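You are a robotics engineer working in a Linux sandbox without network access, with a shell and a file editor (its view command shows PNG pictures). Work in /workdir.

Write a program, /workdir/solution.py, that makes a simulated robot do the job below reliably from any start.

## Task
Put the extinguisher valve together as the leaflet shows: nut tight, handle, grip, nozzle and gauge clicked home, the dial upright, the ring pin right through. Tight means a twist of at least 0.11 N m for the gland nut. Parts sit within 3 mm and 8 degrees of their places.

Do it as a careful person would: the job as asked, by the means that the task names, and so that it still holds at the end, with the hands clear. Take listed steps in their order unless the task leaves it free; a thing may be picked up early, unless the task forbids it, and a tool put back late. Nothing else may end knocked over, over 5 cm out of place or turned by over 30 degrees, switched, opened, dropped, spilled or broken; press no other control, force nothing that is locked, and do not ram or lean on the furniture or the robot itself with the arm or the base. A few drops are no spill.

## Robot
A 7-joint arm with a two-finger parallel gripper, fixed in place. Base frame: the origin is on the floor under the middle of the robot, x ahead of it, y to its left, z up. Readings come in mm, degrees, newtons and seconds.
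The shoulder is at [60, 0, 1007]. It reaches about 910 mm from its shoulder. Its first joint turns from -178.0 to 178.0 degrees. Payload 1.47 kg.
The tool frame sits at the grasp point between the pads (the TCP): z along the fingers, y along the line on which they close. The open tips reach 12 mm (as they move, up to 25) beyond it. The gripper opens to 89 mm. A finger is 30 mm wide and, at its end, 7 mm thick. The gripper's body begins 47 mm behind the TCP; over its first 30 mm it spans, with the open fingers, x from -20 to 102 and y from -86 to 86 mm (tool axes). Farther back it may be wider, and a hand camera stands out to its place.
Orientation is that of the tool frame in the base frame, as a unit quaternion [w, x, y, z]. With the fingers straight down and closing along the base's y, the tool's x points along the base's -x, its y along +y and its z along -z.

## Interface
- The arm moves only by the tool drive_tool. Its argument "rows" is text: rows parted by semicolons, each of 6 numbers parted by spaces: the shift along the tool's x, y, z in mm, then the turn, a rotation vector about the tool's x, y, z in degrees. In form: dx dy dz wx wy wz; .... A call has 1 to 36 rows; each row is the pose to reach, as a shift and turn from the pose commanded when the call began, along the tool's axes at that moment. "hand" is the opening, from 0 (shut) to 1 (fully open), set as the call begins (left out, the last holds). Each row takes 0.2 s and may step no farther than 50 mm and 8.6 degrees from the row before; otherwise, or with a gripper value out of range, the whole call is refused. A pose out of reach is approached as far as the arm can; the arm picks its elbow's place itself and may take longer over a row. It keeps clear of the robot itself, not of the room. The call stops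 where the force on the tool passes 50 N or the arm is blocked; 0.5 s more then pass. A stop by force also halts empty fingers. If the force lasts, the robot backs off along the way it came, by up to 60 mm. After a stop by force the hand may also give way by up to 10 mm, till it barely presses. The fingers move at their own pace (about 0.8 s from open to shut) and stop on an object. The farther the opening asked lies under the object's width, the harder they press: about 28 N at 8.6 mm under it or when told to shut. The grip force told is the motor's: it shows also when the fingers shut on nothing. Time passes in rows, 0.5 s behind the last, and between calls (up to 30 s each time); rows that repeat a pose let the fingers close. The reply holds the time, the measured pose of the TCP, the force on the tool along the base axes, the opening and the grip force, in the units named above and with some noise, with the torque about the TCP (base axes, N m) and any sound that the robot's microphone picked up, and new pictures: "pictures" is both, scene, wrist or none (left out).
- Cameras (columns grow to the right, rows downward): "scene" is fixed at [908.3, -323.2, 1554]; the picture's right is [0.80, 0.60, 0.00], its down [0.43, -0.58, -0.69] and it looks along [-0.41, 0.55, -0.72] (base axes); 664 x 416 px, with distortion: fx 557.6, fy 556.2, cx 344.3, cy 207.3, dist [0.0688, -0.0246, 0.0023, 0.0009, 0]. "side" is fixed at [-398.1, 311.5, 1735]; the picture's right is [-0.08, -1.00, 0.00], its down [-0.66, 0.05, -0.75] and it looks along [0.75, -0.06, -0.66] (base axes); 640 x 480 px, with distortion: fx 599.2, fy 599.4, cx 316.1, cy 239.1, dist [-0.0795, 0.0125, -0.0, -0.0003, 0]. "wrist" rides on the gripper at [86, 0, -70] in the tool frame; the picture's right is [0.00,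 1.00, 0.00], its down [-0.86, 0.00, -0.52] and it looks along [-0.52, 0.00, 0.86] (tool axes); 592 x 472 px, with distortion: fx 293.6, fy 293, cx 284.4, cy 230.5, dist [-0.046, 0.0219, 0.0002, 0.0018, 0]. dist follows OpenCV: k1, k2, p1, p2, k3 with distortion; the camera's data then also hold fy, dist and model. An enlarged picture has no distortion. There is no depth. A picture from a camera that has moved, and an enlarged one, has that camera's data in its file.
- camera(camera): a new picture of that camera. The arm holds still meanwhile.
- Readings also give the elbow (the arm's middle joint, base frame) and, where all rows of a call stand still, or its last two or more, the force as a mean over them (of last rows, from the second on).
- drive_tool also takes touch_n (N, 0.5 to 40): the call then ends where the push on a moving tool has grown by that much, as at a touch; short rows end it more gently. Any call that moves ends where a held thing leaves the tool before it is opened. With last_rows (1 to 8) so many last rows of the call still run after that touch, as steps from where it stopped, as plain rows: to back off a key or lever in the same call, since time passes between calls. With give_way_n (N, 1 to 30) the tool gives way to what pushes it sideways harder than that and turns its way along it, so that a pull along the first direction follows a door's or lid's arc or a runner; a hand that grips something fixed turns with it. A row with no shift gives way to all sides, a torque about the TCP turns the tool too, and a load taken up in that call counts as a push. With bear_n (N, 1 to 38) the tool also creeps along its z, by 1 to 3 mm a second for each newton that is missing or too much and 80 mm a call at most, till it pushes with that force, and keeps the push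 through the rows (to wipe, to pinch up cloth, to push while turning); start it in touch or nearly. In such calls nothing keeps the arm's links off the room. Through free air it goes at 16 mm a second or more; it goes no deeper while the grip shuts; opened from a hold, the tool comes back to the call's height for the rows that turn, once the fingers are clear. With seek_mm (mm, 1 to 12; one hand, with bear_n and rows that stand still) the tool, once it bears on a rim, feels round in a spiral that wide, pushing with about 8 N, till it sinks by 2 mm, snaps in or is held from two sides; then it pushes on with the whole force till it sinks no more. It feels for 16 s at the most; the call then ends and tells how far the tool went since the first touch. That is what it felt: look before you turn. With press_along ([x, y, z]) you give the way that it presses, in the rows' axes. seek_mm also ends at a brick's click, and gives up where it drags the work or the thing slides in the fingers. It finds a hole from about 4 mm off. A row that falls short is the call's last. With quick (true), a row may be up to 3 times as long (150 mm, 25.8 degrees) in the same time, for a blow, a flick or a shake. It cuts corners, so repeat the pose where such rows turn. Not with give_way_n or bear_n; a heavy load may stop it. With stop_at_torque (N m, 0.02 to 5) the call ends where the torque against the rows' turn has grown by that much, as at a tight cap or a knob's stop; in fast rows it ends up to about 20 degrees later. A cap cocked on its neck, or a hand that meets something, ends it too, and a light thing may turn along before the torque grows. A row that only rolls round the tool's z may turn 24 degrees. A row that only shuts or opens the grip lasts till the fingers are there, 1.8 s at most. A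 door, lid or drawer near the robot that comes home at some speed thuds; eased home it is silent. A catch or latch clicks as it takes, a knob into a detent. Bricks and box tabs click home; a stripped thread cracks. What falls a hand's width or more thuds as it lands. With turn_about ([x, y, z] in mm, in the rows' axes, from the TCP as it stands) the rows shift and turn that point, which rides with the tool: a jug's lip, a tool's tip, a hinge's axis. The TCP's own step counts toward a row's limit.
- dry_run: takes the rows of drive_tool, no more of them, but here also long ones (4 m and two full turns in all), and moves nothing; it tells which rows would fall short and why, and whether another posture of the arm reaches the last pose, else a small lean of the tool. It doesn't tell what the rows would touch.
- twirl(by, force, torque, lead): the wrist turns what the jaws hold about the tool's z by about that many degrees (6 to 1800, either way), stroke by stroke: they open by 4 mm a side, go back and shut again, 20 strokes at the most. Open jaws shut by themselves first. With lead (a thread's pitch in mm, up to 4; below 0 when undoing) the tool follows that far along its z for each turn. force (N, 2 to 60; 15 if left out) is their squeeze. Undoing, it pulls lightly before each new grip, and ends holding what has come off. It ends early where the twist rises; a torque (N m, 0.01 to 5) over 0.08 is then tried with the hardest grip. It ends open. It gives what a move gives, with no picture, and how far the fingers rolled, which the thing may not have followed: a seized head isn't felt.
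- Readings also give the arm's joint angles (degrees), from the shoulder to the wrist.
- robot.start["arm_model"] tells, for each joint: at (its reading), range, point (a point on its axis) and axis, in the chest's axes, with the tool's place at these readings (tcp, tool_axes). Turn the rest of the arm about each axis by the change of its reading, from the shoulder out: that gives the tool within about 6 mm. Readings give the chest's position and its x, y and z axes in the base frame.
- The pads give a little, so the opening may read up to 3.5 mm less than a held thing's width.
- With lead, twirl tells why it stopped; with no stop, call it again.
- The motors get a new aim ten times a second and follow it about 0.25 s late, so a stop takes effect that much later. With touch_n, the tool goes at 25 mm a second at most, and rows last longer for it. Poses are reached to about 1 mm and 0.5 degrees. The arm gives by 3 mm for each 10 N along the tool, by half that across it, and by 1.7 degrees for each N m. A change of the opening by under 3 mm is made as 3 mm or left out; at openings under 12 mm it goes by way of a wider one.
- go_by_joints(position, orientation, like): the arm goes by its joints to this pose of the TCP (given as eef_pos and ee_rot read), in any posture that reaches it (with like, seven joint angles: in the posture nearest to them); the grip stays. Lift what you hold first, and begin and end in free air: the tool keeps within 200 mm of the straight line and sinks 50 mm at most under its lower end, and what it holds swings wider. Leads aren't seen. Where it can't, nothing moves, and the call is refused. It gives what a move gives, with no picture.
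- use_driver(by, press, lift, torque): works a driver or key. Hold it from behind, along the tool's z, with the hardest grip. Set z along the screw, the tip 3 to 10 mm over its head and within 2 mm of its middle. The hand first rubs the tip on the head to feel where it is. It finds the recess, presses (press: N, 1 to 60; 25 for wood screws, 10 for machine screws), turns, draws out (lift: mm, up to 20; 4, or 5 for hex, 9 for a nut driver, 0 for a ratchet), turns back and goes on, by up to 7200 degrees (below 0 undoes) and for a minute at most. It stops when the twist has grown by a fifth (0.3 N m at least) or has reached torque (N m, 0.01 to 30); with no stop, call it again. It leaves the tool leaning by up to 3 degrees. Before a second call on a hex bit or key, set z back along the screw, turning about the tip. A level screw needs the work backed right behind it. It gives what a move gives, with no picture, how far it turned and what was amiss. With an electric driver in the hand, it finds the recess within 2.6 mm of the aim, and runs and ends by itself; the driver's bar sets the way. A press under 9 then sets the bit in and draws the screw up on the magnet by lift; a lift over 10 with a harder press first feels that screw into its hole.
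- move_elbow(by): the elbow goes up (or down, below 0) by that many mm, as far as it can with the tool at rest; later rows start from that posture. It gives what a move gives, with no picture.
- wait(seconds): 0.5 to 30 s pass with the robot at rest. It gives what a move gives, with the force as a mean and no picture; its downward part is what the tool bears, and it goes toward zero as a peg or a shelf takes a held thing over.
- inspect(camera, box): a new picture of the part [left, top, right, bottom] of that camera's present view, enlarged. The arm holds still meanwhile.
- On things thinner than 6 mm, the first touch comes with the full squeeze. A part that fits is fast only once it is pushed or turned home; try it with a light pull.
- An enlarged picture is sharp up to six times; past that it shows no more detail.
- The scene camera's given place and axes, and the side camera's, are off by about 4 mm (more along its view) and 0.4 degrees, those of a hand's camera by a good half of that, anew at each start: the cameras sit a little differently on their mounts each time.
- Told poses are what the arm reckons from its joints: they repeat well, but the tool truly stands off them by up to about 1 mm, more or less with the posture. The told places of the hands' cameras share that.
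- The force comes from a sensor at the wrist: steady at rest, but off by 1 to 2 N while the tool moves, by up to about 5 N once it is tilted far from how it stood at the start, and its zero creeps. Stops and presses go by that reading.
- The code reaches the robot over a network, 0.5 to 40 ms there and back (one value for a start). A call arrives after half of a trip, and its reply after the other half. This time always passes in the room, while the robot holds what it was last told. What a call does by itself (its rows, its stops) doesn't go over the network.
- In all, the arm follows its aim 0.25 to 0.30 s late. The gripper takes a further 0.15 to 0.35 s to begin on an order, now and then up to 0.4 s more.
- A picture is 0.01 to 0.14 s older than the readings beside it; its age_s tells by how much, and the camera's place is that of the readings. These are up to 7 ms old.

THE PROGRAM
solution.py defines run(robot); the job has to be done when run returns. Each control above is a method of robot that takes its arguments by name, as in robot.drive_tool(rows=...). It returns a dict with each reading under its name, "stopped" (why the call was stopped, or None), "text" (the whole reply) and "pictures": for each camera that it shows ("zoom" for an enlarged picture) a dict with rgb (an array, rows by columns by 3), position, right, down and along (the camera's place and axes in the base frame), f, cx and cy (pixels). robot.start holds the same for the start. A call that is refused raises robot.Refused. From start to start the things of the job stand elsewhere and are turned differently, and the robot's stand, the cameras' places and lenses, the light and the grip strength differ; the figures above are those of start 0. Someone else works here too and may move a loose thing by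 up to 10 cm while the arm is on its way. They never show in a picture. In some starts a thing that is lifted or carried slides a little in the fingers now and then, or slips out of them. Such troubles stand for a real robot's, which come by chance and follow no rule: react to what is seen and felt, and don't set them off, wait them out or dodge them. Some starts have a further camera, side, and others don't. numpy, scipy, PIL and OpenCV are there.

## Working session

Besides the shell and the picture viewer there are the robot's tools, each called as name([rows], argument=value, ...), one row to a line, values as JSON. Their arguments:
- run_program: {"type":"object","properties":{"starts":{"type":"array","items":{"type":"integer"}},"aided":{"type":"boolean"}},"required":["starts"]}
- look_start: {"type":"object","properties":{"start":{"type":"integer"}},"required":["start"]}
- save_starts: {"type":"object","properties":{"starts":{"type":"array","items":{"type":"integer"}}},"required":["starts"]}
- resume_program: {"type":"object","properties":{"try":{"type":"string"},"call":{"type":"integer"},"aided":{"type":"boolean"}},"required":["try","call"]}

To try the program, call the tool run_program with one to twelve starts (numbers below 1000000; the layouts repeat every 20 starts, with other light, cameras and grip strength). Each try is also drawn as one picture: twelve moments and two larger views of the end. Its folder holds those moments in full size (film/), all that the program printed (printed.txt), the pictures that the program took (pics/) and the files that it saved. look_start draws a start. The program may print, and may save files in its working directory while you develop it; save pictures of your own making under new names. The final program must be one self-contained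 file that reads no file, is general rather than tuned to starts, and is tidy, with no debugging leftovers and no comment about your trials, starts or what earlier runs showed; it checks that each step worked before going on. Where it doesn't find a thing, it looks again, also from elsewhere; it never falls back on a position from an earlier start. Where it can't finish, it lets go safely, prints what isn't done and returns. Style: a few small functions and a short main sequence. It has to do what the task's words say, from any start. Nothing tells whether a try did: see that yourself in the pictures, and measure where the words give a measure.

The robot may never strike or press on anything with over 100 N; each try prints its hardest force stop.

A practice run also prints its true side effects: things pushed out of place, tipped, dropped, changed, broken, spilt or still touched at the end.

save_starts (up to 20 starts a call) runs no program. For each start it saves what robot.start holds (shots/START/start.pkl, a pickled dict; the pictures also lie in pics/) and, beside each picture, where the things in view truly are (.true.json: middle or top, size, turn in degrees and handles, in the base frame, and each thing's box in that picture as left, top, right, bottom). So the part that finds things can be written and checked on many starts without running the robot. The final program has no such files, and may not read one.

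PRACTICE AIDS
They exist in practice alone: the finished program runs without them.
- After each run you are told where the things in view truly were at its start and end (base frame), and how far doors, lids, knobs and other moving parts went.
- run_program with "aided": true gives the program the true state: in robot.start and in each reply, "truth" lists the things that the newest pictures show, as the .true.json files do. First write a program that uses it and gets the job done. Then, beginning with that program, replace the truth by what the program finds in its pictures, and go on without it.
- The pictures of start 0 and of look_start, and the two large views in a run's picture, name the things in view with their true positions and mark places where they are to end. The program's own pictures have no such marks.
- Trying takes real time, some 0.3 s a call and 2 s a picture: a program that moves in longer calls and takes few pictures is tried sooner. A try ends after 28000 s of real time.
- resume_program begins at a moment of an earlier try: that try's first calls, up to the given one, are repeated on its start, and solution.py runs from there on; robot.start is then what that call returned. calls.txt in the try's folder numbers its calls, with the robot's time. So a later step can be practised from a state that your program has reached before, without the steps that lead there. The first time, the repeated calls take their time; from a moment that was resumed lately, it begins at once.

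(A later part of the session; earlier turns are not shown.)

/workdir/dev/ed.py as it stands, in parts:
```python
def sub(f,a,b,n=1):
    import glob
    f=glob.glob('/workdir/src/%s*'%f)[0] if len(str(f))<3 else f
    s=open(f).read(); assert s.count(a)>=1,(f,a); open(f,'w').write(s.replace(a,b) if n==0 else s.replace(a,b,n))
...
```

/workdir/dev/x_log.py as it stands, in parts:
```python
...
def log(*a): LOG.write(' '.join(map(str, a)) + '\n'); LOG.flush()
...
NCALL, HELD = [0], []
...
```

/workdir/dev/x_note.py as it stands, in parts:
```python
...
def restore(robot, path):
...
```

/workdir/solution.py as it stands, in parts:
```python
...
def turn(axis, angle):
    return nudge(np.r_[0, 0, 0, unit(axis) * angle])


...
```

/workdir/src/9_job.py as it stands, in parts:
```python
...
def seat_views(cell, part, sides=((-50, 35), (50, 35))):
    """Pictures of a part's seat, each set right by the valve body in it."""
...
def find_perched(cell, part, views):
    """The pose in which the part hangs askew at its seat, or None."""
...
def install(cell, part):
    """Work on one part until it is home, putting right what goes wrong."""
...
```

```bash
cd /workdir && cat src/7_find.py src/8_plan.py
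```

```text
# ---------------------------------------------------------------- finding the things

WORK_PLACE = grid(range(-345, 440, 3), range(-230, 210, 3))


def sight_valve(cell, view):
    """Placements of the valve's jig at the blue patches of a picture, as (score, pose)."""
    mask = cv2.morphologyEx((view.colours()[0] > .5).astype(np.uint8), cv2.MORPH_CLOSE, np.ones((5, 5)))
    _, _, sizes, centres = cv2.connectedComponentsWithStats(mask)
    found = []
    for size, centre in zip(sizes[1:, 4], centres[1:]):
        spot = view.on_plane(centre, cell.table + 10) - 10 * Z
        area = size * (norm(spot - view.eye) / view.f) ** 2 / max(.2, unit(view.eye - spot)[2])
        if 1500 < area < 20000 and norm((spot - cell.chain.shoulder)[:2]) < 1000:
            facing = [S for S in spins(10) if S[:3, 1] @ (spot - cell.chain.shoulder) > 0]
            found += search(BODY, facing, spot + grid(*[range(-24, 25, 3)] * 2), [view], 4, 1)
    return found


def valve_sightings(cell):
    """Likely poses of the valve: from the fixed cameras first, then from the wrist on a round over the bench."""
    fixed = [View(picture) for name, picture in cell.robot.start["pictures"].items() if name != "wrist"]
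    rounds = ([cell.look((cell.chain.shoulder + 520 * heading(a)) * [1, 1, 0] + cell.table * Z, 600, 0, 65, 500)]
              for a in (15, -35, 65, -80, 110))
    for views in chain([fixed], rounds):
        found = sorted((f for view in views for f in sight_valve(cell, view)), key=lambda f: -f[0])
        yield from (T for score, T in found[:2] if score > .55)


def measure_valve(cell, T):
    """Fit the valve body from many sides, and measure on it how the wrist camera sits on its mount. True if it fits."""
    cell.fixtures = [(BODY, T), (LEAFLET, T @ shift(150 * Y))]
    views = [cell.look(apply(T, 45 * Z), 110, 0, 70, 320)]
    pixels = views[0].rgb.reshape(-1, 3)
    cell.wood = views[0].wood = np.median(pixels[pixels[:, 0] > 1.2 * pixels[:, 2]], 0)
    turns = [pose(T[:3, :3]) @ turn(Z, a) for a in range(-12, 13, 3)]
    found = search(BODY, turns, T[:3, 3] + grid(*[range(-20, 21, 2)] * 2), views, 2.5, 1)
    if not found:
        return False
    T = found[0][1]
    ways = [(-75, 45, 200), (-40, 60, 420), (0, 78, 185, 0), (0, 78, 400, 90), (0, 78, 185, 180), (0, 78, 400, 270),
            (40, 60, 420), (75, 45, 200), (0, 42, 200)]
    views += [cell.look(apply(T, 50 * Z), 80, *way) for way in ways]
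    T, score = fit(BODY, T, views, (6, 6, 10, .02, .02, 4), mount_play=(3, 3, 5, .4, .4, .4),
                   reaches=(6, 5, 4, 3, 2.5, 2, 1.5, 1.2, .8, .6, .5))
    if score > .35:
        cell.valve, cell.mount = T, inv(views[0].told) @ views[0].T
        cell.fixtures = [(BODY, T), (LEAFLET, T @ shift(150 * Y))]
    return score > .35


def find_valve(cell):
    if not any(measure_valve(cell, T) for T in valve_sightings(cell)):
        raise Lost("the valve body was not found")


def survey(cell, side):
    """Pictures of the whole work place, from two directions."""
    tiles = apply(cell.valve, grid((-200, 30, 260), (-105, 80)))
    return cell.screened([cell.look(tile, 150, side + k, 58, 400) for k in (-35, 35) for tile in tiles])


def coloured(views, colour, points):
    """For each point, the share of the pictures that show the colour there."""
    votes, count = np.zeros(len(points)), np.zeros(len(points))
    for view in views:
        seen = view.read(view.clear, points)
        votes += seen * view.read(view.evidence(view.f / 120)[BINS + COLOURS.index(colour)], points) / 100
        count += seen
    return votes / np.maximum(count, 1)


def find_fixtures(cell, views):
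    """The leaflet, the parts' holder and the outline of the bench."""
    area, facing = apply(cell.valve, WORK_PLACE), pose(cell.valve[:3, :3])
    spots = apply(cell.valve, grid(range(-150, 151, 5), range(125, 230, 4)))
    spots = spots[(coloured(views, "bright", spots + apply(facing, (0, 4, 9))) > .5)
                  & (coloured(views, "wood", spots - apply(facing, 9 * Y)) > .5)]
    leaflet = search(LEAFLET, [facing @ turn(Z, a) for a in np.arange(-21, 21, 1.2)], spots, views, 4, 1)
    spots = area[coloured(views, "dark", area + 18 * Z) > .5]
    spots = spots[np.mean([coloured(views, "dark", spots + 18 * Z + 48 * d) for d in around(Z, 12)], 0) > .75]
    holder = search(HOLDER, spins(3, 180), spots, views, 3.5, 1)
    if leaflet and leaflet[0][0] > .45:
        cell.fixtures[1] = LEAFLET, leaflet[0][1]
    if holder and holder[0][0] > .45:
        T = fit(HOLDER, holder[0][1], views, (4, 4, .2, 0, 0, 3), reaches=(4, 3, 2, 1.5, 1))[0]
        cell.fixtures[2:] = [(HOLDER, T)]
    cell.outline = ConvexHull(area[coloured(views, "wood", area) > .9][:, :2]).equations


def floor_spots(cell):
    """Points of the work place, each at the height of what is there to lie on."""
    spots = apply(cell.valve, WORK_PLACE)
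    spots = spots[cell.from_edge(spots) > -10]
    for shape, T in cell.fixtures:
        covered = shape.contains(apply(inv(T), spots + 6 * Z))
        if shape is LEAFLET:
            spots = spots[~covered]
        else:
            spots[covered, 2] += 17.8 if shape is HOLDER else 9.8
    return spots


@dataclass(eq=False)
class Sighting:
    part: Part
    pose: np.ndarray
    score: float
    doubt: float            # how unusual it is to lie like that
    lean: float             # how unusual it is to lean there

    @property
    def middle(self):
        return apply(self.pose, self.part.shape.middle)

    def about_turned(self):
        return replace(self, pose=shift(self.middle) @ turn(Z, 180) @ shift(-self.middle) @ self.pose)

    def overlaps(self, other):
        gap = clearance(self.part.shape, self.pose, [(other.part.shape, other.pose)], 0)
        return gap < -1.5 or norm(self.middle - other.middle) < 8


def ranked(sightings):
    return sorted((f for f in sightings if f.score > .4), key=lambda f: -f.score)


def refine(cell, sighting, views, slack, loose=False):
    """The sighting fitted closely and rated. A loose fit lets the part lean."""
    play = (3, 3, 3, 6, 6, 6) if loose else (3, 3, .6, 0, 0, 8)
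    T, score = matched(sighting.part.shape, sighting.pose, views, play, cell.fixtures[2:], slack=slack)
    return replace(sighting, pose=T, score=score - sighting.doubt - sighting.lean * loose)


def trials(cell, part, views, floor):
    """The ways in which a part may lie, as (number of the rest, pose, spots where its colour shows)."""
    sockets = [s for shape, T in cell.fixtures if shape is HOLDER and part.sunk for s in apply(T, SOCKETS)]
    for socket in sockets:
        if norm((floor - socket)[:, :2]).min(initial=9) < 5:
            yield 0, SAME, socket + grid((-2, 0, 2), (-2, 0, 2), part.sunk)
    for number, rest in enumerate(part.rests):
        colour, landmark = part.landmark(rest)
        yield number, rest, floor[coloured(views, colour, floor + landmark) > .45]


def sightings(cell, part, views, slack, floor, expected=()):
    """Distinct likely placements of a part, best first. Unless it is expected here, rarer rests are a last resort."""
    found = [refine(cell, Sighting(part, T, 0, .03, .1), views, slack) for T in expected]
    for number, rest, spots in trials(cell, part, views, floor):
        for score, T in search(part.shape, part.placements(rest, part.headings), spots, views, slack):
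            borne = cell.from_edge(apply(T, part.shape.middle)) > 4
            if score > .4 and borne and (rest is SAME or clearance(part.shape, T, cell.fixtures, 0) > -4.5):
                perched = rest is not SAME and bottom(part.shape, T) > cell.table + 5
                doubt, lean = .03 * min(number, 2) + .08 * perched, .04 if rest is SAME else .15
                found.append(refine(cell, Sighting(part, T, score, doubt, lean), views, slack))
        if not expected and any(f.score > .7 for f in found):
            break
    found = ranked(found + [refine(cell, f.about_turned(), views, slack) for f in ranked(found)[:3]])
    found = ranked(found + [refine(cell, f, views, slack, True) for f in found[:2]])
    return [f for i, f in enumerate(found) if not any(f.overlaps(better) for better in found[:i])]


def recognise(cell, views, slack, floor, wanted=None, expected=()):
    """Sightings of all loose things, best first. One that shares its place with another loses by it."""
    found = []
    for part in [BONNET, *(p for p in cell.parts[::-1] if not p.home)]:
        found += sightings(cell, part, views, slack, floor, expected if part is wanted else ())
        for f in found:
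            if f.part is part and f.score > .75 and not wanted and part is not BONNET:
                floor = floor[~part.shape.contains(apply(inv(f.pose), floor * [1, 1, 0] + f.middle * Z))]
    rivals = [max((g.score for g in found if g is not f and g.overlaps(f)), default=0) for f in found]
    return ranked(replace(f, score=f.score - .2 * ramp(rival - f.score, -.1, .2)) for f, rival in zip(found, rivals))


def allotted(parts, found):
    """One sighting for as many of the parts as can have one, no two in the same place, with the best total score."""
    found = [f for f in found if f.part in parts]
    merit, choices = np.zeros((len(parts), len(found))), {}
    for f in reversed(found):
        slot = parts.index(f.part), next(i for i, g in enumerate(found) if g.overlaps(f))
        merit[slot], choices[slot] = f.score - .3, f
    return [choices[slot] for slot in zip(*linear_sum_assignment(merit, maximize=True)) if slot in choices]


def take_stock(cell, side):
    """Survey the bench and note where each thing is most likely to be."""
    views = survey(cell, side)
    find_fixtures(cell, views)
    found, loose = recognise(cell, views, 3, floor_spots(cell)), [p for p in cell.parts if not p.home]
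    chosen = allotted(loose, found)
    cell.strangers = [(BONNET.shape, f.pose) for f in found
                      if f.part is BONNET and f.score > .6 and not any(f.overlaps(g) for g in chosen)]
    for part in loose:
        guesses = sorted((f for f in found if f.part is part), key=lambda f: f not in chosen)[:3]
        part.guesses = [f.pose for f in guesses]
        if guesses and (part.pose is None or guesses[0].score > .7):
            part.pose = part.guesses[0]


def read_dial(part, T, views):
    """The gauge's pose, turned about its axis as the dial shows: roughly by the green field, then by the lines."""
    facing, ring = [min(views, key=lambda v: angle(v.eye - T[:3, 3], T[:3, 2]))], around(Z, 180)
    seen = fit(part.shape, T, facing, (1, 1, .1, .1, .1, 0), axes=T)[0]
    x, y, _ = coloured(facing, "green", apply(seen, 25 * Z + 8 * ring)) @ ring
    rough = seen @ turn(Z, np.degrees(np.arctan2(-x, y + 1e-3)))
    return T @ inv(seen) @ fit(part.shape, rough, facing, (.3, .3, .1, .1, .1, 30), axes=seen)[0]


def examine(cell, part, T, least=.55):
    """Look closely at where the part should be, and take over its exact pose if it is there."""
    middle, radius = apply(T, part.shape.middle), part.shape.radius
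    views = [cell.look(middle, 1.15 * radius + 22, side, 52, 190 + radius, subject=part) for side in (-50, 50)]
    cell.fixtures[2:] = [(HOLDER, fit(HOLDER, U, views, (1, 1, .1, 0, 0, .5), cell.things()[3:])[0])
                         for _, U in cell.fixtures[2:]]
    floor = floor_spots(cell)
    floor = floor[norm((floor - middle)[:, :2]) < radius + 20]
    found = recognise(cell, cell.screened(views), 2.4, floor, part, [T])
    found = [f for f in found if f.part is part and f.score > least]
    if found:
        part.pose = read_dial(part, found[0].pose, views) if part.name == "gauge" else found[0].pose
    return bool(found)


def locate(cell, part):
    """Find the part exactly; if it is not where it was last seen, survey the bench again from other sides."""
    if part.pose is not None and examine(cell, part, part.pose):
        return
    for side, least in ((0, .52), (40, .48), (-40, .44)):
        part.pose = None
        take_stock(cell, side)
        if any(examine(cell, part, guess, least) for guess in part.guesses):
            return
    part.pose = None
    raise Lost(f"the {part.name} was not found")


# ---------------------------------------------------------------- choosing holds

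MARGIN = 9      # how much wider than a part the fingers open


@dataclass(eq=False)
class Plan:
    """One hold, with the part's pose and the arm's posture where it is taken and where it is brought."""
    cost: float
    group: Holds
    grasp: np.ndarray
    poses: list
    postures: list
    seating: bool


class Site:
    """How easily each of a part's holds can be had while the part is at some pose."""

    def __init__(self, cell, part, T, overrun=(0, 0, 0)):
        self.cell, self.part, self.overrun, self.rated = cell, part, overrun, {}
        self.floor = min(cell.table, bottom(part.shape, T))
        self.poses = np.array([T @ S for S in part.symmetries])
        goals = np.array([self.poses @ group.grasp for group in part.holds])
        self.strain, self.postures = np.full(goals.shape[:2], np.inf), np.zeros((*goals.shape[:2], 7))
        downward = goals[..., 2, 2] < .1
        if downward.any():
            self.postures[downward], self.strain[downward] = cell.chain.postures(goals[downward], cell.table)

    def rate(self, number):
        """Costs of a group's holds for each of the part's equivalent poses."""
        if number not in self.rated:
            group, strain = self.part.holds[number], self.strain[number]
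            costs = self.rated[number] = np.full((len(strain), len(group.costs)), np.inf)
            for i in np.argsort(strain):
                T = self.poses[i] @ group.grasp
                moves = group.shifts @ T[:3, :3].T + self.overrun
                low = bottom(hand_shape(group.width), T) + moves[:, 2] - self.floor
                if strain[i] < costs.min() + 1 and low.max() > 0:
                    gaps = clearances(hand_shape(group.width, MARGIN), T, moves, self.cell.things(self.part), 8)
                    crowding = 4 * ramp(low, 3, 0) + 5 * ramp(gaps, 3, .3) + ramp(gaps, 8, 3)
                    costs[i] = np.where((low > 0) & (gaps > .3), strain[i] + crowding, np.inf)
        return self.rated[number]


def best_hold(here, there, seating):
    """The cheapest Plan that takes the part from one site to the other, or None."""
    groups, best = here.part.holds, None
    least = [group.costs.min() if group.seats or not seating else np.inf for group in groups]
    bounds = here.strain.min(1) + there.strain.min(1) + least
    for n in np.argsort(bounds):
        if bounds[n] >= (best.cost if best else np.inf):
            break
        costs = groups[n].costs + here.rate(n).min(0) + there.rate(n).min(0)
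        k = costs.argmin()
        if costs[k] < (best.cost if best else np.inf):
            ends = [(site, site.rate(n)[:, k].argmin()) for site in (here, there)]
            best = Plan(costs[k], groups[n], groups[n].grasp @ shift(groups[n].shifts[k]),
                        [site.poses[i] for site, i in ends], [site.postures[n, i] for site, i in ends], seating)
    return best


def free_spots(cell, part):
    """Places on the bench to set the part down at: the roomiest within easy reach first."""
    spots = apply(cell.valve, grid(range(-260, 281, 20), range(-180, 141, 20)))
    spots = spots[cell.from_edge(spots) > part.shape.radius + 12]
    clouds = [apply(T, shape.cloud[::4]) for shape, T in cell.things(part)]
    room = np.min([norm(spots[:, None, :2] - cloud[:, :2]).min(1) for cloud in clouds], 0) - part.shape.radius
    reach = norm((spots - cell.chain.shoulder)[:, :2])
    cost = ((reach - 520) / 110) ** 2 + 4 * ramp(room, 80, 0) + 2 * ramp(cell.from_edge(spots), 110, 30)
    floor, chosen = floor_spots(cell), []
    for i in np.argsort(cost):
        level = floor[norm(floor - spots[i]).argmin()]
        if room[i] > 5 and norm(level - spots[i]) < 4 and all(norm(spots[i] - other) > 90 for other in chosen):
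            chosen.append(spots[i])
    return chosen[:2]


def stood(part, T, spot):
    """The pose, turned like T, in which the part stands on a spot."""
    return shift(spot - apply(T, part.shape.middle) * [1, 1, 0] - bottom(part.shape, T) * Z) @ T


def ledges(cell, part):
    """Poses in which the pin lies on the holder with its ring over the edge, where the fingers can reach below it."""
    tips = ((0, 2, -30), (0, 2, 30), (90, 32, 0))
    flat = [S @ turn(Z, side) @ shift((out, aside, 19.7)) @ tipped(90) @ turn(Z, 90)
            for S in spins(180) for side, out, aside in tips]
    poses = [T @ U for shape, T in cell.fixtures if shape is HOLDER for U in flat]
    return [T for T in poses if clearance(part.shape, T, cell.things(part)[3:], 5) > 4]


def cheapest(site, goals):
    """The best Plan from a site to one of the goals, its cost including the way on from there; or None."""
    plans = [(best_hold(site, goal, onward == 0), onward) for goal, onward in goals]
    return min((replace(p, cost=p.cost + onward) for p, onward in plans if p), key=lambda p: p.cost, default=None)


def best_stopover(cell, part, here, seat):
    """A Plan that sets the part down so that it can be taken better; or None."""
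    spots, known = free_spots(cell, part), [(seat, 0)]
    for T in part.stopovers:
        places = [stood(part, U, spot) for spot, U in product(spots, part.placements(T, 12))]
        sites = [Site(cell, part, U) for U in (ledges(cell, part) if part.name == "ring pin" else places)]
        onward = [cheapest(site, known) for site in sites]
        goals = sorted(((site, 3 + (p.cost if p else 30)) for site, p in zip(sites, onward)), key=lambda g: g[1])
        plan = cheapest(here, goals)
        if plan:
            return plan
        known += goals[:4]


def choose_plan(cell, part):
    """Straight to the seat if that is handy, else by way of the bench; or None. A dial is first read from above."""
    here = Site(cell, part, part.pose)
    seat = Site(cell, part, cell.valve @ part.seat, 1.5 * part.clicks * cell.way(part))
    plans = [best_hold(here, seat, True)] if part.name != "gauge" or part.pose[2, 2] > .9 else [None]
    if not plans[0] or plans[0].cost > 9:
        plans.append(best_stopover(cell, part, here, seat))
    return min(filter(None, plans), key=lambda p: p.cost, default=None)
```

```bash
cd /workdir && diff <(sed -n '/^def check_seat/,/^def advance_part/p' /tmp/final_v2.py) <(sed -n '/^def check_seat/,/^def advance_part/p' src/9_job.py); cat dev/t40.py; cat dev/x_note.py; cat dev/ends.py; ls runs | tail -30; ls runs/042_start113 | head -30
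```

```text
7,9c7,11
<     axes, others = home @ shift(part.shape.middle), [] if hidden else cell.things(part)
<     T, score = best_match(part.shape, starts, views, (2, 2, 2, 3, 3, part.spin), others, axes)
<     off, askew = norm(twist(inv(axes) @ T @ shift(part.shape.middle)).reshape(2, 3))
---
>     T, score = best_match(part.shape, starts, views, (2, 2, 2, 3, 3, 3), [] if hidden else cell.things(part))
>     if part.name == "gauge":
>         T = read_dial(part, T, views)
>     note("final", part, T, score, home)
>     off, askew = norm(apply(T, part.shape.middle) - apply(home, part.shape.middle)), norm(twist(inv(home) @ T)[3:])
"""t40.py: old dial estimates of run 35; roll of the seated pin measured from several starts"""
from tools import *
import lib, re, types
from lib import *
P=make_parts()
def hd(T): return np.degrees(np.arctan2(T[1,0],T[0,0]))
def w(a): return (a+180)%360-180
for s in (16,2,3,5):
    n=[n for n in notes((35,s)) if n['what']=='pregrasp' and n['part']==6][-1]; print(s,'old estimate off by %.1f'%w(hd(n['T'])-n['truth']['yaw']),end='; ')
print(); ims=[]
for d in sorted(glob.glob('/workdir/runs/03[1568]_start*')):
    run=tuple(map(int,re.findall(r'(\d+)_start(\d+)',d)[0]))
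    fs=[m for m in notes(run) if m['what']=='final' and m['part']==5 and m['score']>.6]
    if not fs: continue
    m=fs[-1]; V=m['valve']; th=things_of(m); cell=types.SimpleNamespace(valve=V,things=lambda *p:th,moving=lambda T:[0],T=SAME)
    views=[getview(run,k,None,m['wood']) for k in (m['pic']-1,m['pic'])]
    for v in views: v.T=V@inv(valve_seen(cell,v))@v.T
    r=[matched(P[5].shape,m['before']@turn(Z,e),views,(1,1,2,2,2,30),th,m['before']) for e in (-30,-20,-10,0,10,20,30)]
    T,s=max(r,key=lambda f:f[1]); print(run,'was %.2f'%m['score'],'now %.2f'%s,twist(inv(m['before'])@T).round(1))
Part.rest = 0
def truth_of(part):
    return [v for k, v in TRUTH.items() if part.name.split()[-1] in k and not k.startswith('tap')][0]
NOTES = []
def note(what, part=None, T=None, score=0, before=None):
    cell = CELL[0]
    if what == "plan":
        p = part; pl = p.plan
        return log("PLAN", p.name, "rest", p.rest, "SEAT" if pl.seating else "STOPOVER", "%.1f" % pl.cost, "w", pl.group.width, "tilts", [int(angle((U @ pl.grasp)[:3, 2], -Z)) for U in pl.poses], "at", apply(inv(cell.valve), apply(p.pose, p.shape.middle)).round(0), "call", NCALL[0])
    if T is None: return log("  " + what, "clicked" * cell.clicked, "call", NCALL[0])
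    V = pose(cell.valve[:3, :3]); mid = part.shape.middle if part else 70 * Z
    d = apply(T, mid) - apply(before, mid); s = "  %s %s p%d %.2f moved %s turn %s" % (what, part.name.split()[-1] if part else "", len(PICS) - 1, score, apply(inv(V), d).round(1), twist(inv(before) @ T)[3:].round(1))
    t = None
    if part and TRUTH:
        with suppress(IndexError):
            t = truth_of(part); e = np.array(t["centre"]) - apply(T, mid); s += " err %s tilt %s/%.0f" % (apply(inv(V), e).round(1), t.get("tilt"), angle(T[:3, 2], Z))
    log(s)
    names = {id(BODY): "BODY", id(LEAFLET): "LEAFLET", id(HOLDER): "HOLDER", id(BONNET.shape): "BONNET", **{id(p.shape): i for i, p in enumerate(cell.parts)}}
    pic = len(PICS) - 1
    if what == "inhand" and EXTRA: fixed_pictures(cell, (apply(T, mid) + apply(cell.valve, 70 * Z)) / 2 if norm(apply(T, mid) - apply(cell.valve, 70 * Z)) < 120 else apply(T, mid), 70)
    NOTES.append(dict(what=what, part=part and cell.parts.index(part), T=T, before=before, score=score, pic=pic, truth=t, hand=cell.T, wood=cell.wood, valve=cell.valve, things=[(names[id(s)], U) for s, U in cell.things(part)]))
    pickle.dump(NOTES, open("notes.pkl", "wb"))
CELL, EXTRA = [], False
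def fixed_pictures(cell, point, radius, tag=None):
    for camera, lens in cell.robot.start["pictures"].items():
        if camera == "wrist": continue
        local = apply(inv(told_pose(lens)), point); size = np.array(lens["rgb"].shape[1::-1])
        half = size * np.clip(lens["f"] * radius / max(local[2], 1) / size[1], 1 / 12, .49)
        middle = np.clip([lens["cx"], lens["cy"]] + lens["f"] * local[:2] / max(local[2], 1), half, size - half)
        if tag: log(tag, camera, len(PICS))
        cell.call("inspect", camera=camera, box=[int(v) for v in np.r_[middle - half, middle + half]])
_stock = take_stock
def take_stock(cell, side):
    first = cell.outline is None
    _stock(cell, side)
    if EXTRA and first: fixed_pictures(cell, apply(cell.valve, 50 * Z), 80, "CALIB")
def save(cell, tag):
    pickle.dump(dict(valve=cell.valve, mount=cell.mount, lenses={k: dict(v, rgb=v['rgb'].shape) for k, v in cell.robot.start['pictures'].items()}, wood=cell.wood, outline=cell.outline, fixtures=[T for _, T in cell.fixtures], strangers=[T for _, T in cell.strangers],
        parts=[(p.pose, p.rest, p.home, p.placed, p.plan and dict(vars(p.plan), group=p.holds.index(p.plan.group))) for p in cell.parts], start={k: v for k, v in cell.start.items() if k != "pictures"}, held=cell.parts.index(cell.held) if cell.held else None, in_hand=cell.in_hand, aim=cell.aim), open("c_%d.pkl" % NCALL[0], "wb"))
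    log("CHECKPOINT", tag, NCALL[0])
def restore(robot, path):
    I = pickle.load(open(path, "rb")); now = robot.start; robot.start = dict(I["start"], **{k: v for k, v in now.items() if k != "pictures"}); robot.start["pictures"] = {}
    NCALL[0] = int(path.split("_")[-1][:-4])
    cell = Cell(robot); cell.start = I["start"]
    for k in "valve wood outline in_hand aim".split(): setattr(cell, k, I[k])
    cell.mount = I["mount"] if "mount" in I else I["mounts"]["wrist"]
    robot.start["pictures"] = {k: dict(v, rgb=np.zeros(v["rgb"], np.uint8)) for k, v in I["lenses"].items()}
    cell.fixtures = list(zip((BODY, LEAFLET, HOLDER), I["fixtures"])); cell.strangers = [(BONNET.shape, T) for T in I["strangers"]]
    for p, (p.pose, p.rest, p.home, p.placed, pl) in zip(cell.parts, I["parts"]):
        p.plan = pl and Plan(**dict(pl, group=p.holds[min(pl["group"], len(p.holds) - 1)])); p.secured = p.home; p.seating = p.plan if p.plan and p.plan.seating else None
    cell.held = None if I["held"] is None else cell.parts[I["held"]]
    return cell
_init = Cell.__init__
def _cell(self, robot): CELL.append(self); self.start = robot.start; _init(self, robot)
Cell.__init__ = _cell
_advance = advance_part
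def advance_part(cell, part): save(cell, part.name); _advance(cell, part)
_print = print
def print(*a): log("PRINT", *a, "call", NCALL[0]); _print(*a)
_run = run
def run(robot):
    import traceback, resource
    try: _run(robot)
    except Exception: log("CRASH", traceback.format_exc()[-900:])
    log("END calls", NCALL[0], "real %d s" % (time.time() - T0), "cpu %d s" % time.process_time(), "rss", resource.getrusage(0).ru_maxrss // 1000, "home", "".join("01"[int(p.home)] for p in CELL[0].parts))
"""ends.py RUN: measure and draw the dial in the last close-ups of un-aided tries"""
from tools import *
from lib import *
import json
P=make_parts(); G=P[6]; ims=[]
for d in sorted(glob.glob('/workdir/runs/%03d_start*'%int(sys.argv[1]))):
    s=int(d.split('start')[-1]); L=s%20
    I=pickle.load(open(glob.glob('/workdir/runs/01[56]_start%d/s_all.pkl'%L)[0],'rb'))
    V=I['valve'] if isinstance(I,dict) else I[1]
    p=sorted(glob.glob(d+'/pics/*_zoom.png'),key=lambda f:int(f.split('/')[-1].split('_')[0]))
    views=[]
    for f in p[-2:]:
        j=json.load(open(f[:-3]+'json')); j['rgb']=cv2.imread(f)[...,::-1].copy(); j.pop('dist',None); views.append(View(j))
    T=V@G.seat; th=[(BODY,V)]+[(q.shape,V@shift(q.settles*q.way)@q.seat) for q in P if q is not G]
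    ang=[angle(v.eye-apply(T,25*Z),T[:3,2]) for v in views]; v=views[int(np.argmin(ang))]
    U=fit(BODY,V,[v],(4,4,4,.4,.4,.5),th[1:]+[(G.shape,T)],reaches=(5,4,3,2.5,1.7,1.2,.8,.5))[0]; v.T=V@inv(U)@v.T
    T1=fit(G.shape,T,[v],(2,2,1,1,1,.1),th,T)[0]
    r=[matched(G.shape,T1@turn(Z,r),[v],(.5,.5,.5,.5,.5,30),th,T1) for r in (-8,0,8)]
    U,sc=max(r,key=lambda f:f[1]); print(s,'view %d roll %.1f (%.2f)'%(min(ang),twist(inv(T)@U)[5],sc),end='; ')
    g=np.stack(np.meshgrid(np.linspace(-17,17,160),np.linspace(17,-17,160)),-1).reshape(-1,2)
    uv=v.project(apply(T1,25*Z)+g@T[:3,:2].T)[0].reshape(160,160,2).astype(np.float32)
    im=cv2.remap(v.rgb,uv,None,cv2.INTER_CUBIC); im[:,80]=(0,0,255); cv2.putText(im,str(s),(4,150),0,.5,(255,255,0),1); ims.append(im)
cv2.imwrite('/workdir/v/ends.png',np.hstack(ims)[...,::-1])
037_start69
037_start70
037_start79
038_start64
039_start41
039_start64
039_start66
039_start69
039_start70
039_start79
040_start100
040_start101
040_start102
040_start103
040_start104
040_start105
041_start106
041_start107
041_start108
041_start109
041_start110
041_start111
041_start112
042_start113
042_start114
042_start115
042_start116
042_start117
042_start118
042_start119
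calls.txt
film
film.png
pics
printed.txt
solution.py
```

```bash
cd /workdir && grep -h "final.*ring pin\|ring pin.*final" runs/03[1-9]*/printed.txt | head -40
```

```text
(no output)
```

```bash
cd /workdir && grep -n "askew\|spin=" /tmp/final_v2.py; for d in runs/03[1568]_start*; do echo -n "$d: "; grep -h "final pin" $d/log.txt | tail -1; done; dev/py dev/t40.py 2>&1 | tail -30
```

```text
983:                spin=30, stopovers=[SAME, *on_rim])
1691:    """The pose in which the part hangs askew at its seat, or None."""
1714:    off, askew = norm(twist(inv(axes) @ T @ shift(part.shape.middle)).reshape(2, 3))
1718:    part.home = there and fast and off < (4.5 if part.clicks else 2.5) and askew < 7.5
runs/031_start10:   final pin p87 0.77 moved [ 0.1  0.5 -0.7] turn [-0.6 -0.1  1.6] err [-0.2 -1.   1.8] tilt 92/91
runs/031_start11:   final pin p109 0.97 moved [-0.4  0.6 -0.4] turn [-1.1  0.4 -1.2] err [ 0.2 -0.3  1.3] tilt 93/91
runs/031_start4:   final pin p83 0.75 moved [ 0.1  0.5 -0.2] turn [0.8 0.1 2.8] err [-0.1 -0.8  1.1] tilt 93/91
runs/031_start6:   final pin p82 0.99 moved [ 0.4  0.5 -0.4] turn [-0.7 -0.3 -1.4] err [ 0.  -0.5  0.7] tilt 92/91
runs/031_start8:   final pin p80 0.94 moved [-0.3  0.5 -0.1] turn [-0.9  0.5 -1.7] err [ 1.6 -0.2  1.2] tilt 92/91
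runs/031_start9:   final pin p84 0.98 moved [ 0.1  0.7 -0.3] turn [1.1 0.1 1.5] err [-1.   0.5  1.8] tilt 93/91
runs/035_start0: runs/035_start16:   final pin p198 0.95 moved [ 0.1  0.4 -0.3] turn [ 1.1  0.1 -3.4] err [-1.1 -0.6  1.6] tilt 93/91
runs/035_start17: runs/035_start2:   final pin p265 0.97 moved [ 0.1  0.7 -0. ] turn [ 2.  -0.9 -0.3] err [-1.1  0.6  0.7] tilt 93/92
runs/035_start3:   final pin p233 0.74 moved [ 0.3 -0.2  0.1] turn [-0.4  0.2 -1.3] err [ 0.3 -0.5 -0. ] tilt 93/90
runs/035_start5:   final pin p231 0.81 moved [ 0.2  0.6 -0.2] turn [ 0.  -0.1  2.4] err [-0.4 -0.9  1.4] tilt 93/90
runs/036_start41:   final pin p80 0.83 moved [-0.1  0.2 -0.2] turn [ 0.2 -0.1 -3.9] err [-0.4 -0.6  0.1] tilt 92/90
runs/036_start47:   final pin p103 0.75 moved [0.1 0.5 0.1] turn [-0.   0.  -2.5] err [-0.7  1.4  1.2] tilt 93/90
runs/036_start52:   final pin p94 0.93 moved [-0.1  0.6 -0.5] turn [-0.4  0.1 -0.9] err [ 0.4 -0.5  1.4] tilt 93/90
runs/036_start53:   final pin p125 0.79 moved [-0.   0.7 -0.6] turn [-0.6  0.   2.2] err [-0.6 -0.   2.3] tilt 93/91
runs/036_start54:   final pin p136 0.76 moved [-0.1  0.4  0. ] turn [ 0.   0.1 -2.5] err [-0.2 -0.7  0.9] tilt 93/90
runs/036_start58:   final pin p84 0.75 moved [0.3 0.6 0.1] turn [-1.3  0.6  2.1] err [ 0.  -1.1  1.1] tilt 93/91
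runs/038_start64:   final pin p80 0.71 moved [ 0.  -0.   0.3] turn [-0.3  0.  -1.5] err [-0.1 -0.2  0.6] tilt 93/90
16 old estimate off by -3.6; 2 old estimate off by 1.7; 3 old estimate off by -15.5; 5 old estimate off by 1.1; 
(31, 10) was 0.77 now 0.99 [ 0.1  0.1 -0.5 -0.8  0.2 10.3]
(31, 11) was 0.97 now 0.99 [ 0.1  0.1 -0.6 -0.7  0.4 -2.4]
(31, 4) was 0.75 now 0.98 [-0.1 -0.  -0.6  0.7 -0.1 10.1]
(31, 6) was 0.99 now 0.99 [-0.1  0.1 -0.5 -0.5 -0.5 -2.6]
(31, 8) was 0.94 now 0.95 [ 0.   0.  -0.5 -0.4  0.3 -2.8]
(31, 9) was 0.98 now 0.99 [ 0.   0.  -0.7  0.7  0.1  2.3]
(35, 16) was 0.95 now 0.99 [ 0.  -0.  -0.4  0.7  0.2 -5.2]
(35, 2) was 0.97 now 0.97 [-0.1 -0.  -0.8  0.6 -0.2 -0.3]
(35, 3) was 0.74 now 0.98 [ -0.   -0.1  -0.7   0.7  -0.2 -10.9]
(35, 5) was 0.81 now 0.99 [-0.   0.1 -0.6 -0.7 -0.  10.3]
(36, 41) was 0.83 now 0.98 [ -0.    0.   -0.5   0.9  -0.2 -10.6]
(36, 47) was 0.75 now 0.98 [  0.   -0.2  -0.8   0.7   0.1 -10.6]
(36, 52) was 0.93 now 0.93 [ 0.   0.1 -0.6 -0.5  0.1 -1.9]
(36, 53) was 0.79 now 0.97 [ 0.1  0.  -0.7 -0.6  0.4 10.5]
(36, 54) was 0.76 now 0.97 [  0.    0.1  -0.6  -0.7   0.  -10.9]
(36, 58) was 0.75 now 0.96 [ 0.1  0.1 -0.8 -0.7  0.2 10.6]
(38, 64) was 0.71 now 0.98 [ -0.1  -0.1  -0.7   0.7  -0.3 -10.8]
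```

```bash
cd /workdir && cat dev/ed.py | head -30; cat dev/build.sh; ls dev; cat dev/x_drop2.py; grep -n "CHECKPOINT\|PLAN" runs/038_start64/log.txt | tail -12
```

```text
def sub(f,a,b,n=1):
    import glob
    f=glob.glob('/workdir/src/%s*'%f)[0] if len(str(f))<3 else f
    s=open(f).read(); assert s.count(a)>=1,(f,a); open(f,'w').write(s.replace(a,b) if n==0 else s.replace(a,b,n))
def cut(f,a,b,new):
    import glob
    f=glob.glob('/workdir/src/%s*'%f)[0] if len(str(f))<3 else f
    s=open(f).read(); i=s.index(a); j=s.index(b,i+1) if b else len(s); open(f,'w').write(s[:i]+new+s[j:])
#!/bin/bash
# usage: build.sh [extra dev files...]  -> solution.py ; dev/lib.py is the importable copy without extras
cd /workdir; cat src/*.py > dev/lib.py; cat dev/lib.py "$@" > solution.py; python3 -m py_compile solution.py
base0.py
body.pkl
body2.pkl
build.sh
calls.sh
e1.py
e10.py
e11.py
e12.py
e13.py
e14.py
e15.py
e16.py
e2.py
e3.py
e4.py
e5.py
e6.py
e7.py
e8.py
e9.py
ed.py
ends.py
ex.py
final.py
g1.py
k1.py
kin1.py
lib.py
m1.py
m2.py
m3.py
m4.py
m5.py
mock.py
odd.py
pics.py
py
seeks.py
seg.sh
show.sh
slides.py
snaps.py
t1.py
t10.py
t11.py
t12.py
t13.py
t14.py
t15.py
t16.py
t17.py
t18.py
t19.py
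t2.py
t20.py
t21.py
t22.py
t23.py
t24.py
t25.py
t26.py
t27.py
t28.py
t29.py
t3.py
t30.py
t31.py
t32.py
t33.py
t34.py
t35.py
t36.py
t37.py
t38.py
t39.py
t4.py
t40.py
t5.py
t6.py
t7.py
t8.py
t9.py
tools.py
tq.sh
vis0.py
x_common.py
x_drop.py
x_drop2.py
x_log.py
x_note.py
_cellcall, DROPPED, COUNT, RNG = Cell.call, set(), [0, 0], []
def _dropping(self, control, **k):
    r = _cellcall(self, control, **k)
    part = self.held
    if not part: COUNT[0] = 0; return r
    if not RNG: RNG.append(np.random.default_rng(int(abs(self.valve[0, 3]) * 100) + 7))
    if COUNT[0] == 0: COUNT[1] = RNG[0].integers(2, 8)
    COUNT[0] += control != "inspect"
    if part.name not in DROPPED and COUNT[0] >= COUNT[1] and part.plan.seating:
        DROPPED.add(part.name); at = apply(inv(self.valve), apply(self.carried, part.shape.middle)).round()
        rows = ";".join(["0 0 0 0 0 0"] * 5)
        Arm.call(self, "drive_tool", rows=rows, hand=min(1, (self.opening + 8) / 89))
        Arm.call(self, "drive_tool", rows=rows)
        t = truth_of(part); log("DROPPED", part.name, "from", at, "to", apply(inv(self.valve), t["centre"]).round(), t.get("tilt"), "call", NCALL[0])
        return _cellcall(self, "drive_tool", rows=rows, hand=0)
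    return r
Cell.call = _dropping
184:PLAN handle rest 0 STOPOVER 4.5 w 45.7 tilts [47, 42] at [-136.   85.   18.] call 159
208:CHECKPOINT handle 180
215:PLAN handle rest 0 SEAT 0.4 w 37.6 tilts [0, 0] at [ -99. -100.   27.] call 186
256:CHECKPOINT grip 219
261:PLAN grip rest 0 SEAT 2.6 w 27.8 tilts [0, 0] at [-201.  -71.    8.] call 223
302:CHECKPOINT ring pin 256
307:PLAN ring pin rest 0 SEAT 2.9 w 4 tilts [13, 89] at [113. -11.  40.] call 260
341:CHECKPOINT gauge 288
349:PLAN gauge rest 0 SEAT 3.9 w 30 tilts [44, 69] at [284. 154.  12.] call 295
400:CHECKPOINT nozzle 338
407:PLAN nozzle rest 0 SEAT 3.0 w 19.4 tilts [40, 46] at [259. -39.   9.] call 344
468:CHECKPOINT nozzle 397
```

```bash
cd /workdir && cp -r src /tmp/src_v3 && cat > /tmp/e.py <<'EOF'
from ed import *
sub(9, '''    part.home = there and fast and off < (4.5 if part.clicks else 2.5) and askew < 7.5
    part.placed = part.home or there and part.pushes < 2
    if not part.home:
        part.pose = T if part.placed else find_perched(cell, part, seat_views(cell, part) if hidden else views)
''', '''    turned = there and part.name == "gauge" and askew > 7.5
    part.home = there and fast and off < (4.5 if part.clicks else 2.5) and askew < 7.5
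    part.placed = part.home or there and part.pushes < 2 and not turned
    if part.placed or turned:
        part.pose = home if part.home else T
    else:
        part.pose = find_perched(cell, part, seat_views(cell, part) if hidden else views)
''')
EOF
dev/py /tmp/e.py && cat > dev/x_dial.py <<'EOF'
_read_dial, DIALS = read_dial, []
def read_dial(part, T, views):
    T = _read_dial(part, T, views)
    if not DIALS and T[2, 2] > .9:
        DIALS.append(1); log("DIAL SPOILT"); return T @ turn(Z, 20)
    return T
EOF
cat > dev/e17.py <<'EOF'
def run(robot):
    import traceback
    cell = restore(robot, "/workdir/runs/038_start64/c_288.pkl")
    try:
        for part in cell.parts:
            install(cell, part)
    except Exception: log("CRASH", traceback.format_exc()[-900:])
    log("END calls", NCALL[0], "home", "".join("01"[int(p.home)] for p in cell.parts))
EOF
bash dev/build.sh dev/x_log.py dev/x_note.py dev/x_dial.py dev/e17.py && tail -22 solution.py && sed -n '/^def check_seat/,/^def advance_part/p' src/9_job.py
```

```text
_print = print
def print(*a): log("PRINT", *a, "call", NCALL[0]); _print(*a)
_run = run
def run(robot):
    import traceback, resource
    try: _run(robot)
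    except Exception: log("CRASH", traceback.format_exc()[-900:])
    log("END calls", NCALL[0], "real %d s" % (time.time() - T0), "cpu %d s" % time.process_time(), "rss", resource.getrusage(0).ru_maxrss // 1000, "home", "".join("01"[int(p.home)] for p in CELL[0].parts))
_read_dial, DIALS = read_dial, []
def read_dial(part, T, views):
    T = _read_dial(part, T, views)
    if not DIALS and T[2, 2] > .9:
        DIALS.append(1); log("DIAL SPOILT"); return T @ turn(Z, 20)
    return T
def run(robot):
    import traceback
    cell = restore(robot, "/workdir/runs/038_start64/c_288.pkl")
    try:
        for part in cell.parts:
            install(cell, part)
    except Exception: log("CRASH", traceback.format_exc()[-900:])
    log("END calls", NCALL[0], "home", "".join("01"[int(p.home)] for p in cell.parts))
def check_seat(cell, part):
    """Look whether the part is right home, or straight at its seat and worth a push, or has to be taken off again."""
    way, hidden = cell.way(part), part.settles > 20
    home = part.pose = shift(part.settles * way) @ part.seating.poses[1]
    views = seat_views(cell, part, [(0, 88)]) if hidden else seat_views(cell, part)
    starts = [shift(-out * way) @ home for out in ((0,) if hidden else (0, 4, 8))]
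    T, score = best_match(part.shape, starts, views, (2, 2, 2, 3, 3, 3), [] if hidden else cell.things(part))
    if part.name == "gauge":
        T = read_dial(part, T, views)
    note("final", part, T, score, home)
    off, askew = norm(apply(T, part.shape.middle) - apply(home, part.shape.middle)), norm(twist(inv(home) @ T)[3:])
    fast = part.secured or not (part.clicks or part.name == "gland nut")
    rim_bare = coloured(views, "bright", apply(cell.valve, 10 * around(Z, 24) + 99 * Z)).mean() < .05
    there = score > .52 and rim_bare if hidden else score > .45
    turned = there and part.name == "gauge" and askew > 7.5
    part.home = there and fast and off < (4.5 if part.clicks else 2.5) and askew < 7.5
    part.placed = part.home or there and part.pushes < 2 and not turned
    if part.placed or turned:
        part.pose = home if part.home else T
    else:
        part.pose = find_perched(cell, part, seat_views(cell, part) if hidden else views)


def advance_part(cell, part):
```

resume_program(try="038_start64", call=288, aided=true)

```text
start 64: the program ran to its end; ended at 1001 s after 237 calls; force stops 0; side effects: none; picture: runs/043_start64/film.png
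truly, at the start (base frame, mm): valve spring middle [645.0, -178.0, 762.0], turned 61.0 degrees; valve stem middle [464.0, -183.0, 772.0], turned -22.0 degrees; ring pin middle [575.0, -297.0, 791.0], turned -90.0 degrees; gland nut middle [512.0, -234.0, 758.0], turned 166.0 degrees; carrying handle middle [673.0, -49.0, 769.0], turned 160.0 degrees; squeeze grip middle [517.0, 16.0, 758.0], turned -37.0 degrees; pressure gauge middle [741.0, -469.0, 762.0], turned -30.0 degrees; nozzle middle [548.0, -443.0, 759.0], turned 61.0 degrees; valve parts holder middle [513.0, -328.0, 762.0], turned -90.0 degrees
truly, at the end (base frame, mm): valve spring middle [587.0, -185.0, 826.0], turned 38.0 degrees; valve stem middle [587.0, -185.0, 851.0], turned -7.0 degrees; ring pin middle [576.0, -173.0, 870.0], turned -90.0 degrees; gland nut middle [587.0, -185.0, 848.0], turned 167.0 degrees; carrying handle middle [588.0, -152.0, 855.0], turned -91.0 degrees; squeeze grip middle [587.0, -155.0, 882.0], turned -91.0 degrees; pressure gauge middle [555.0, -185.0, 811.0], turned -90.0 degrees; nozzle middle [587.0, -233.0, 811.0], turned -180.0 degrees; valve parts holder middle [513.0, -328.0, 763.0], turned -91.0 degrees; tap bonnet middle [567.0, -545.0, 759.0], turned 90.0 degrees; tap bonnet middle [637.0, -545.0, 759.0], turned 90.0 degrees; leaflet middle [876.0, -206.0, 883.0], turned -95.0 degrees; tap bonnet middle [707.0, -545.0, 759.0], turned 90.0 degrees; tap plunger middle [577.0, -610.0, 773.0], turned 90.0 degrees; tap plunger middle [637.0, -610.0, 773.0], turned 90.0 degrees; tap plunger middle [697.0, -610.0, 773.0], turned 90.0 degrees
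```

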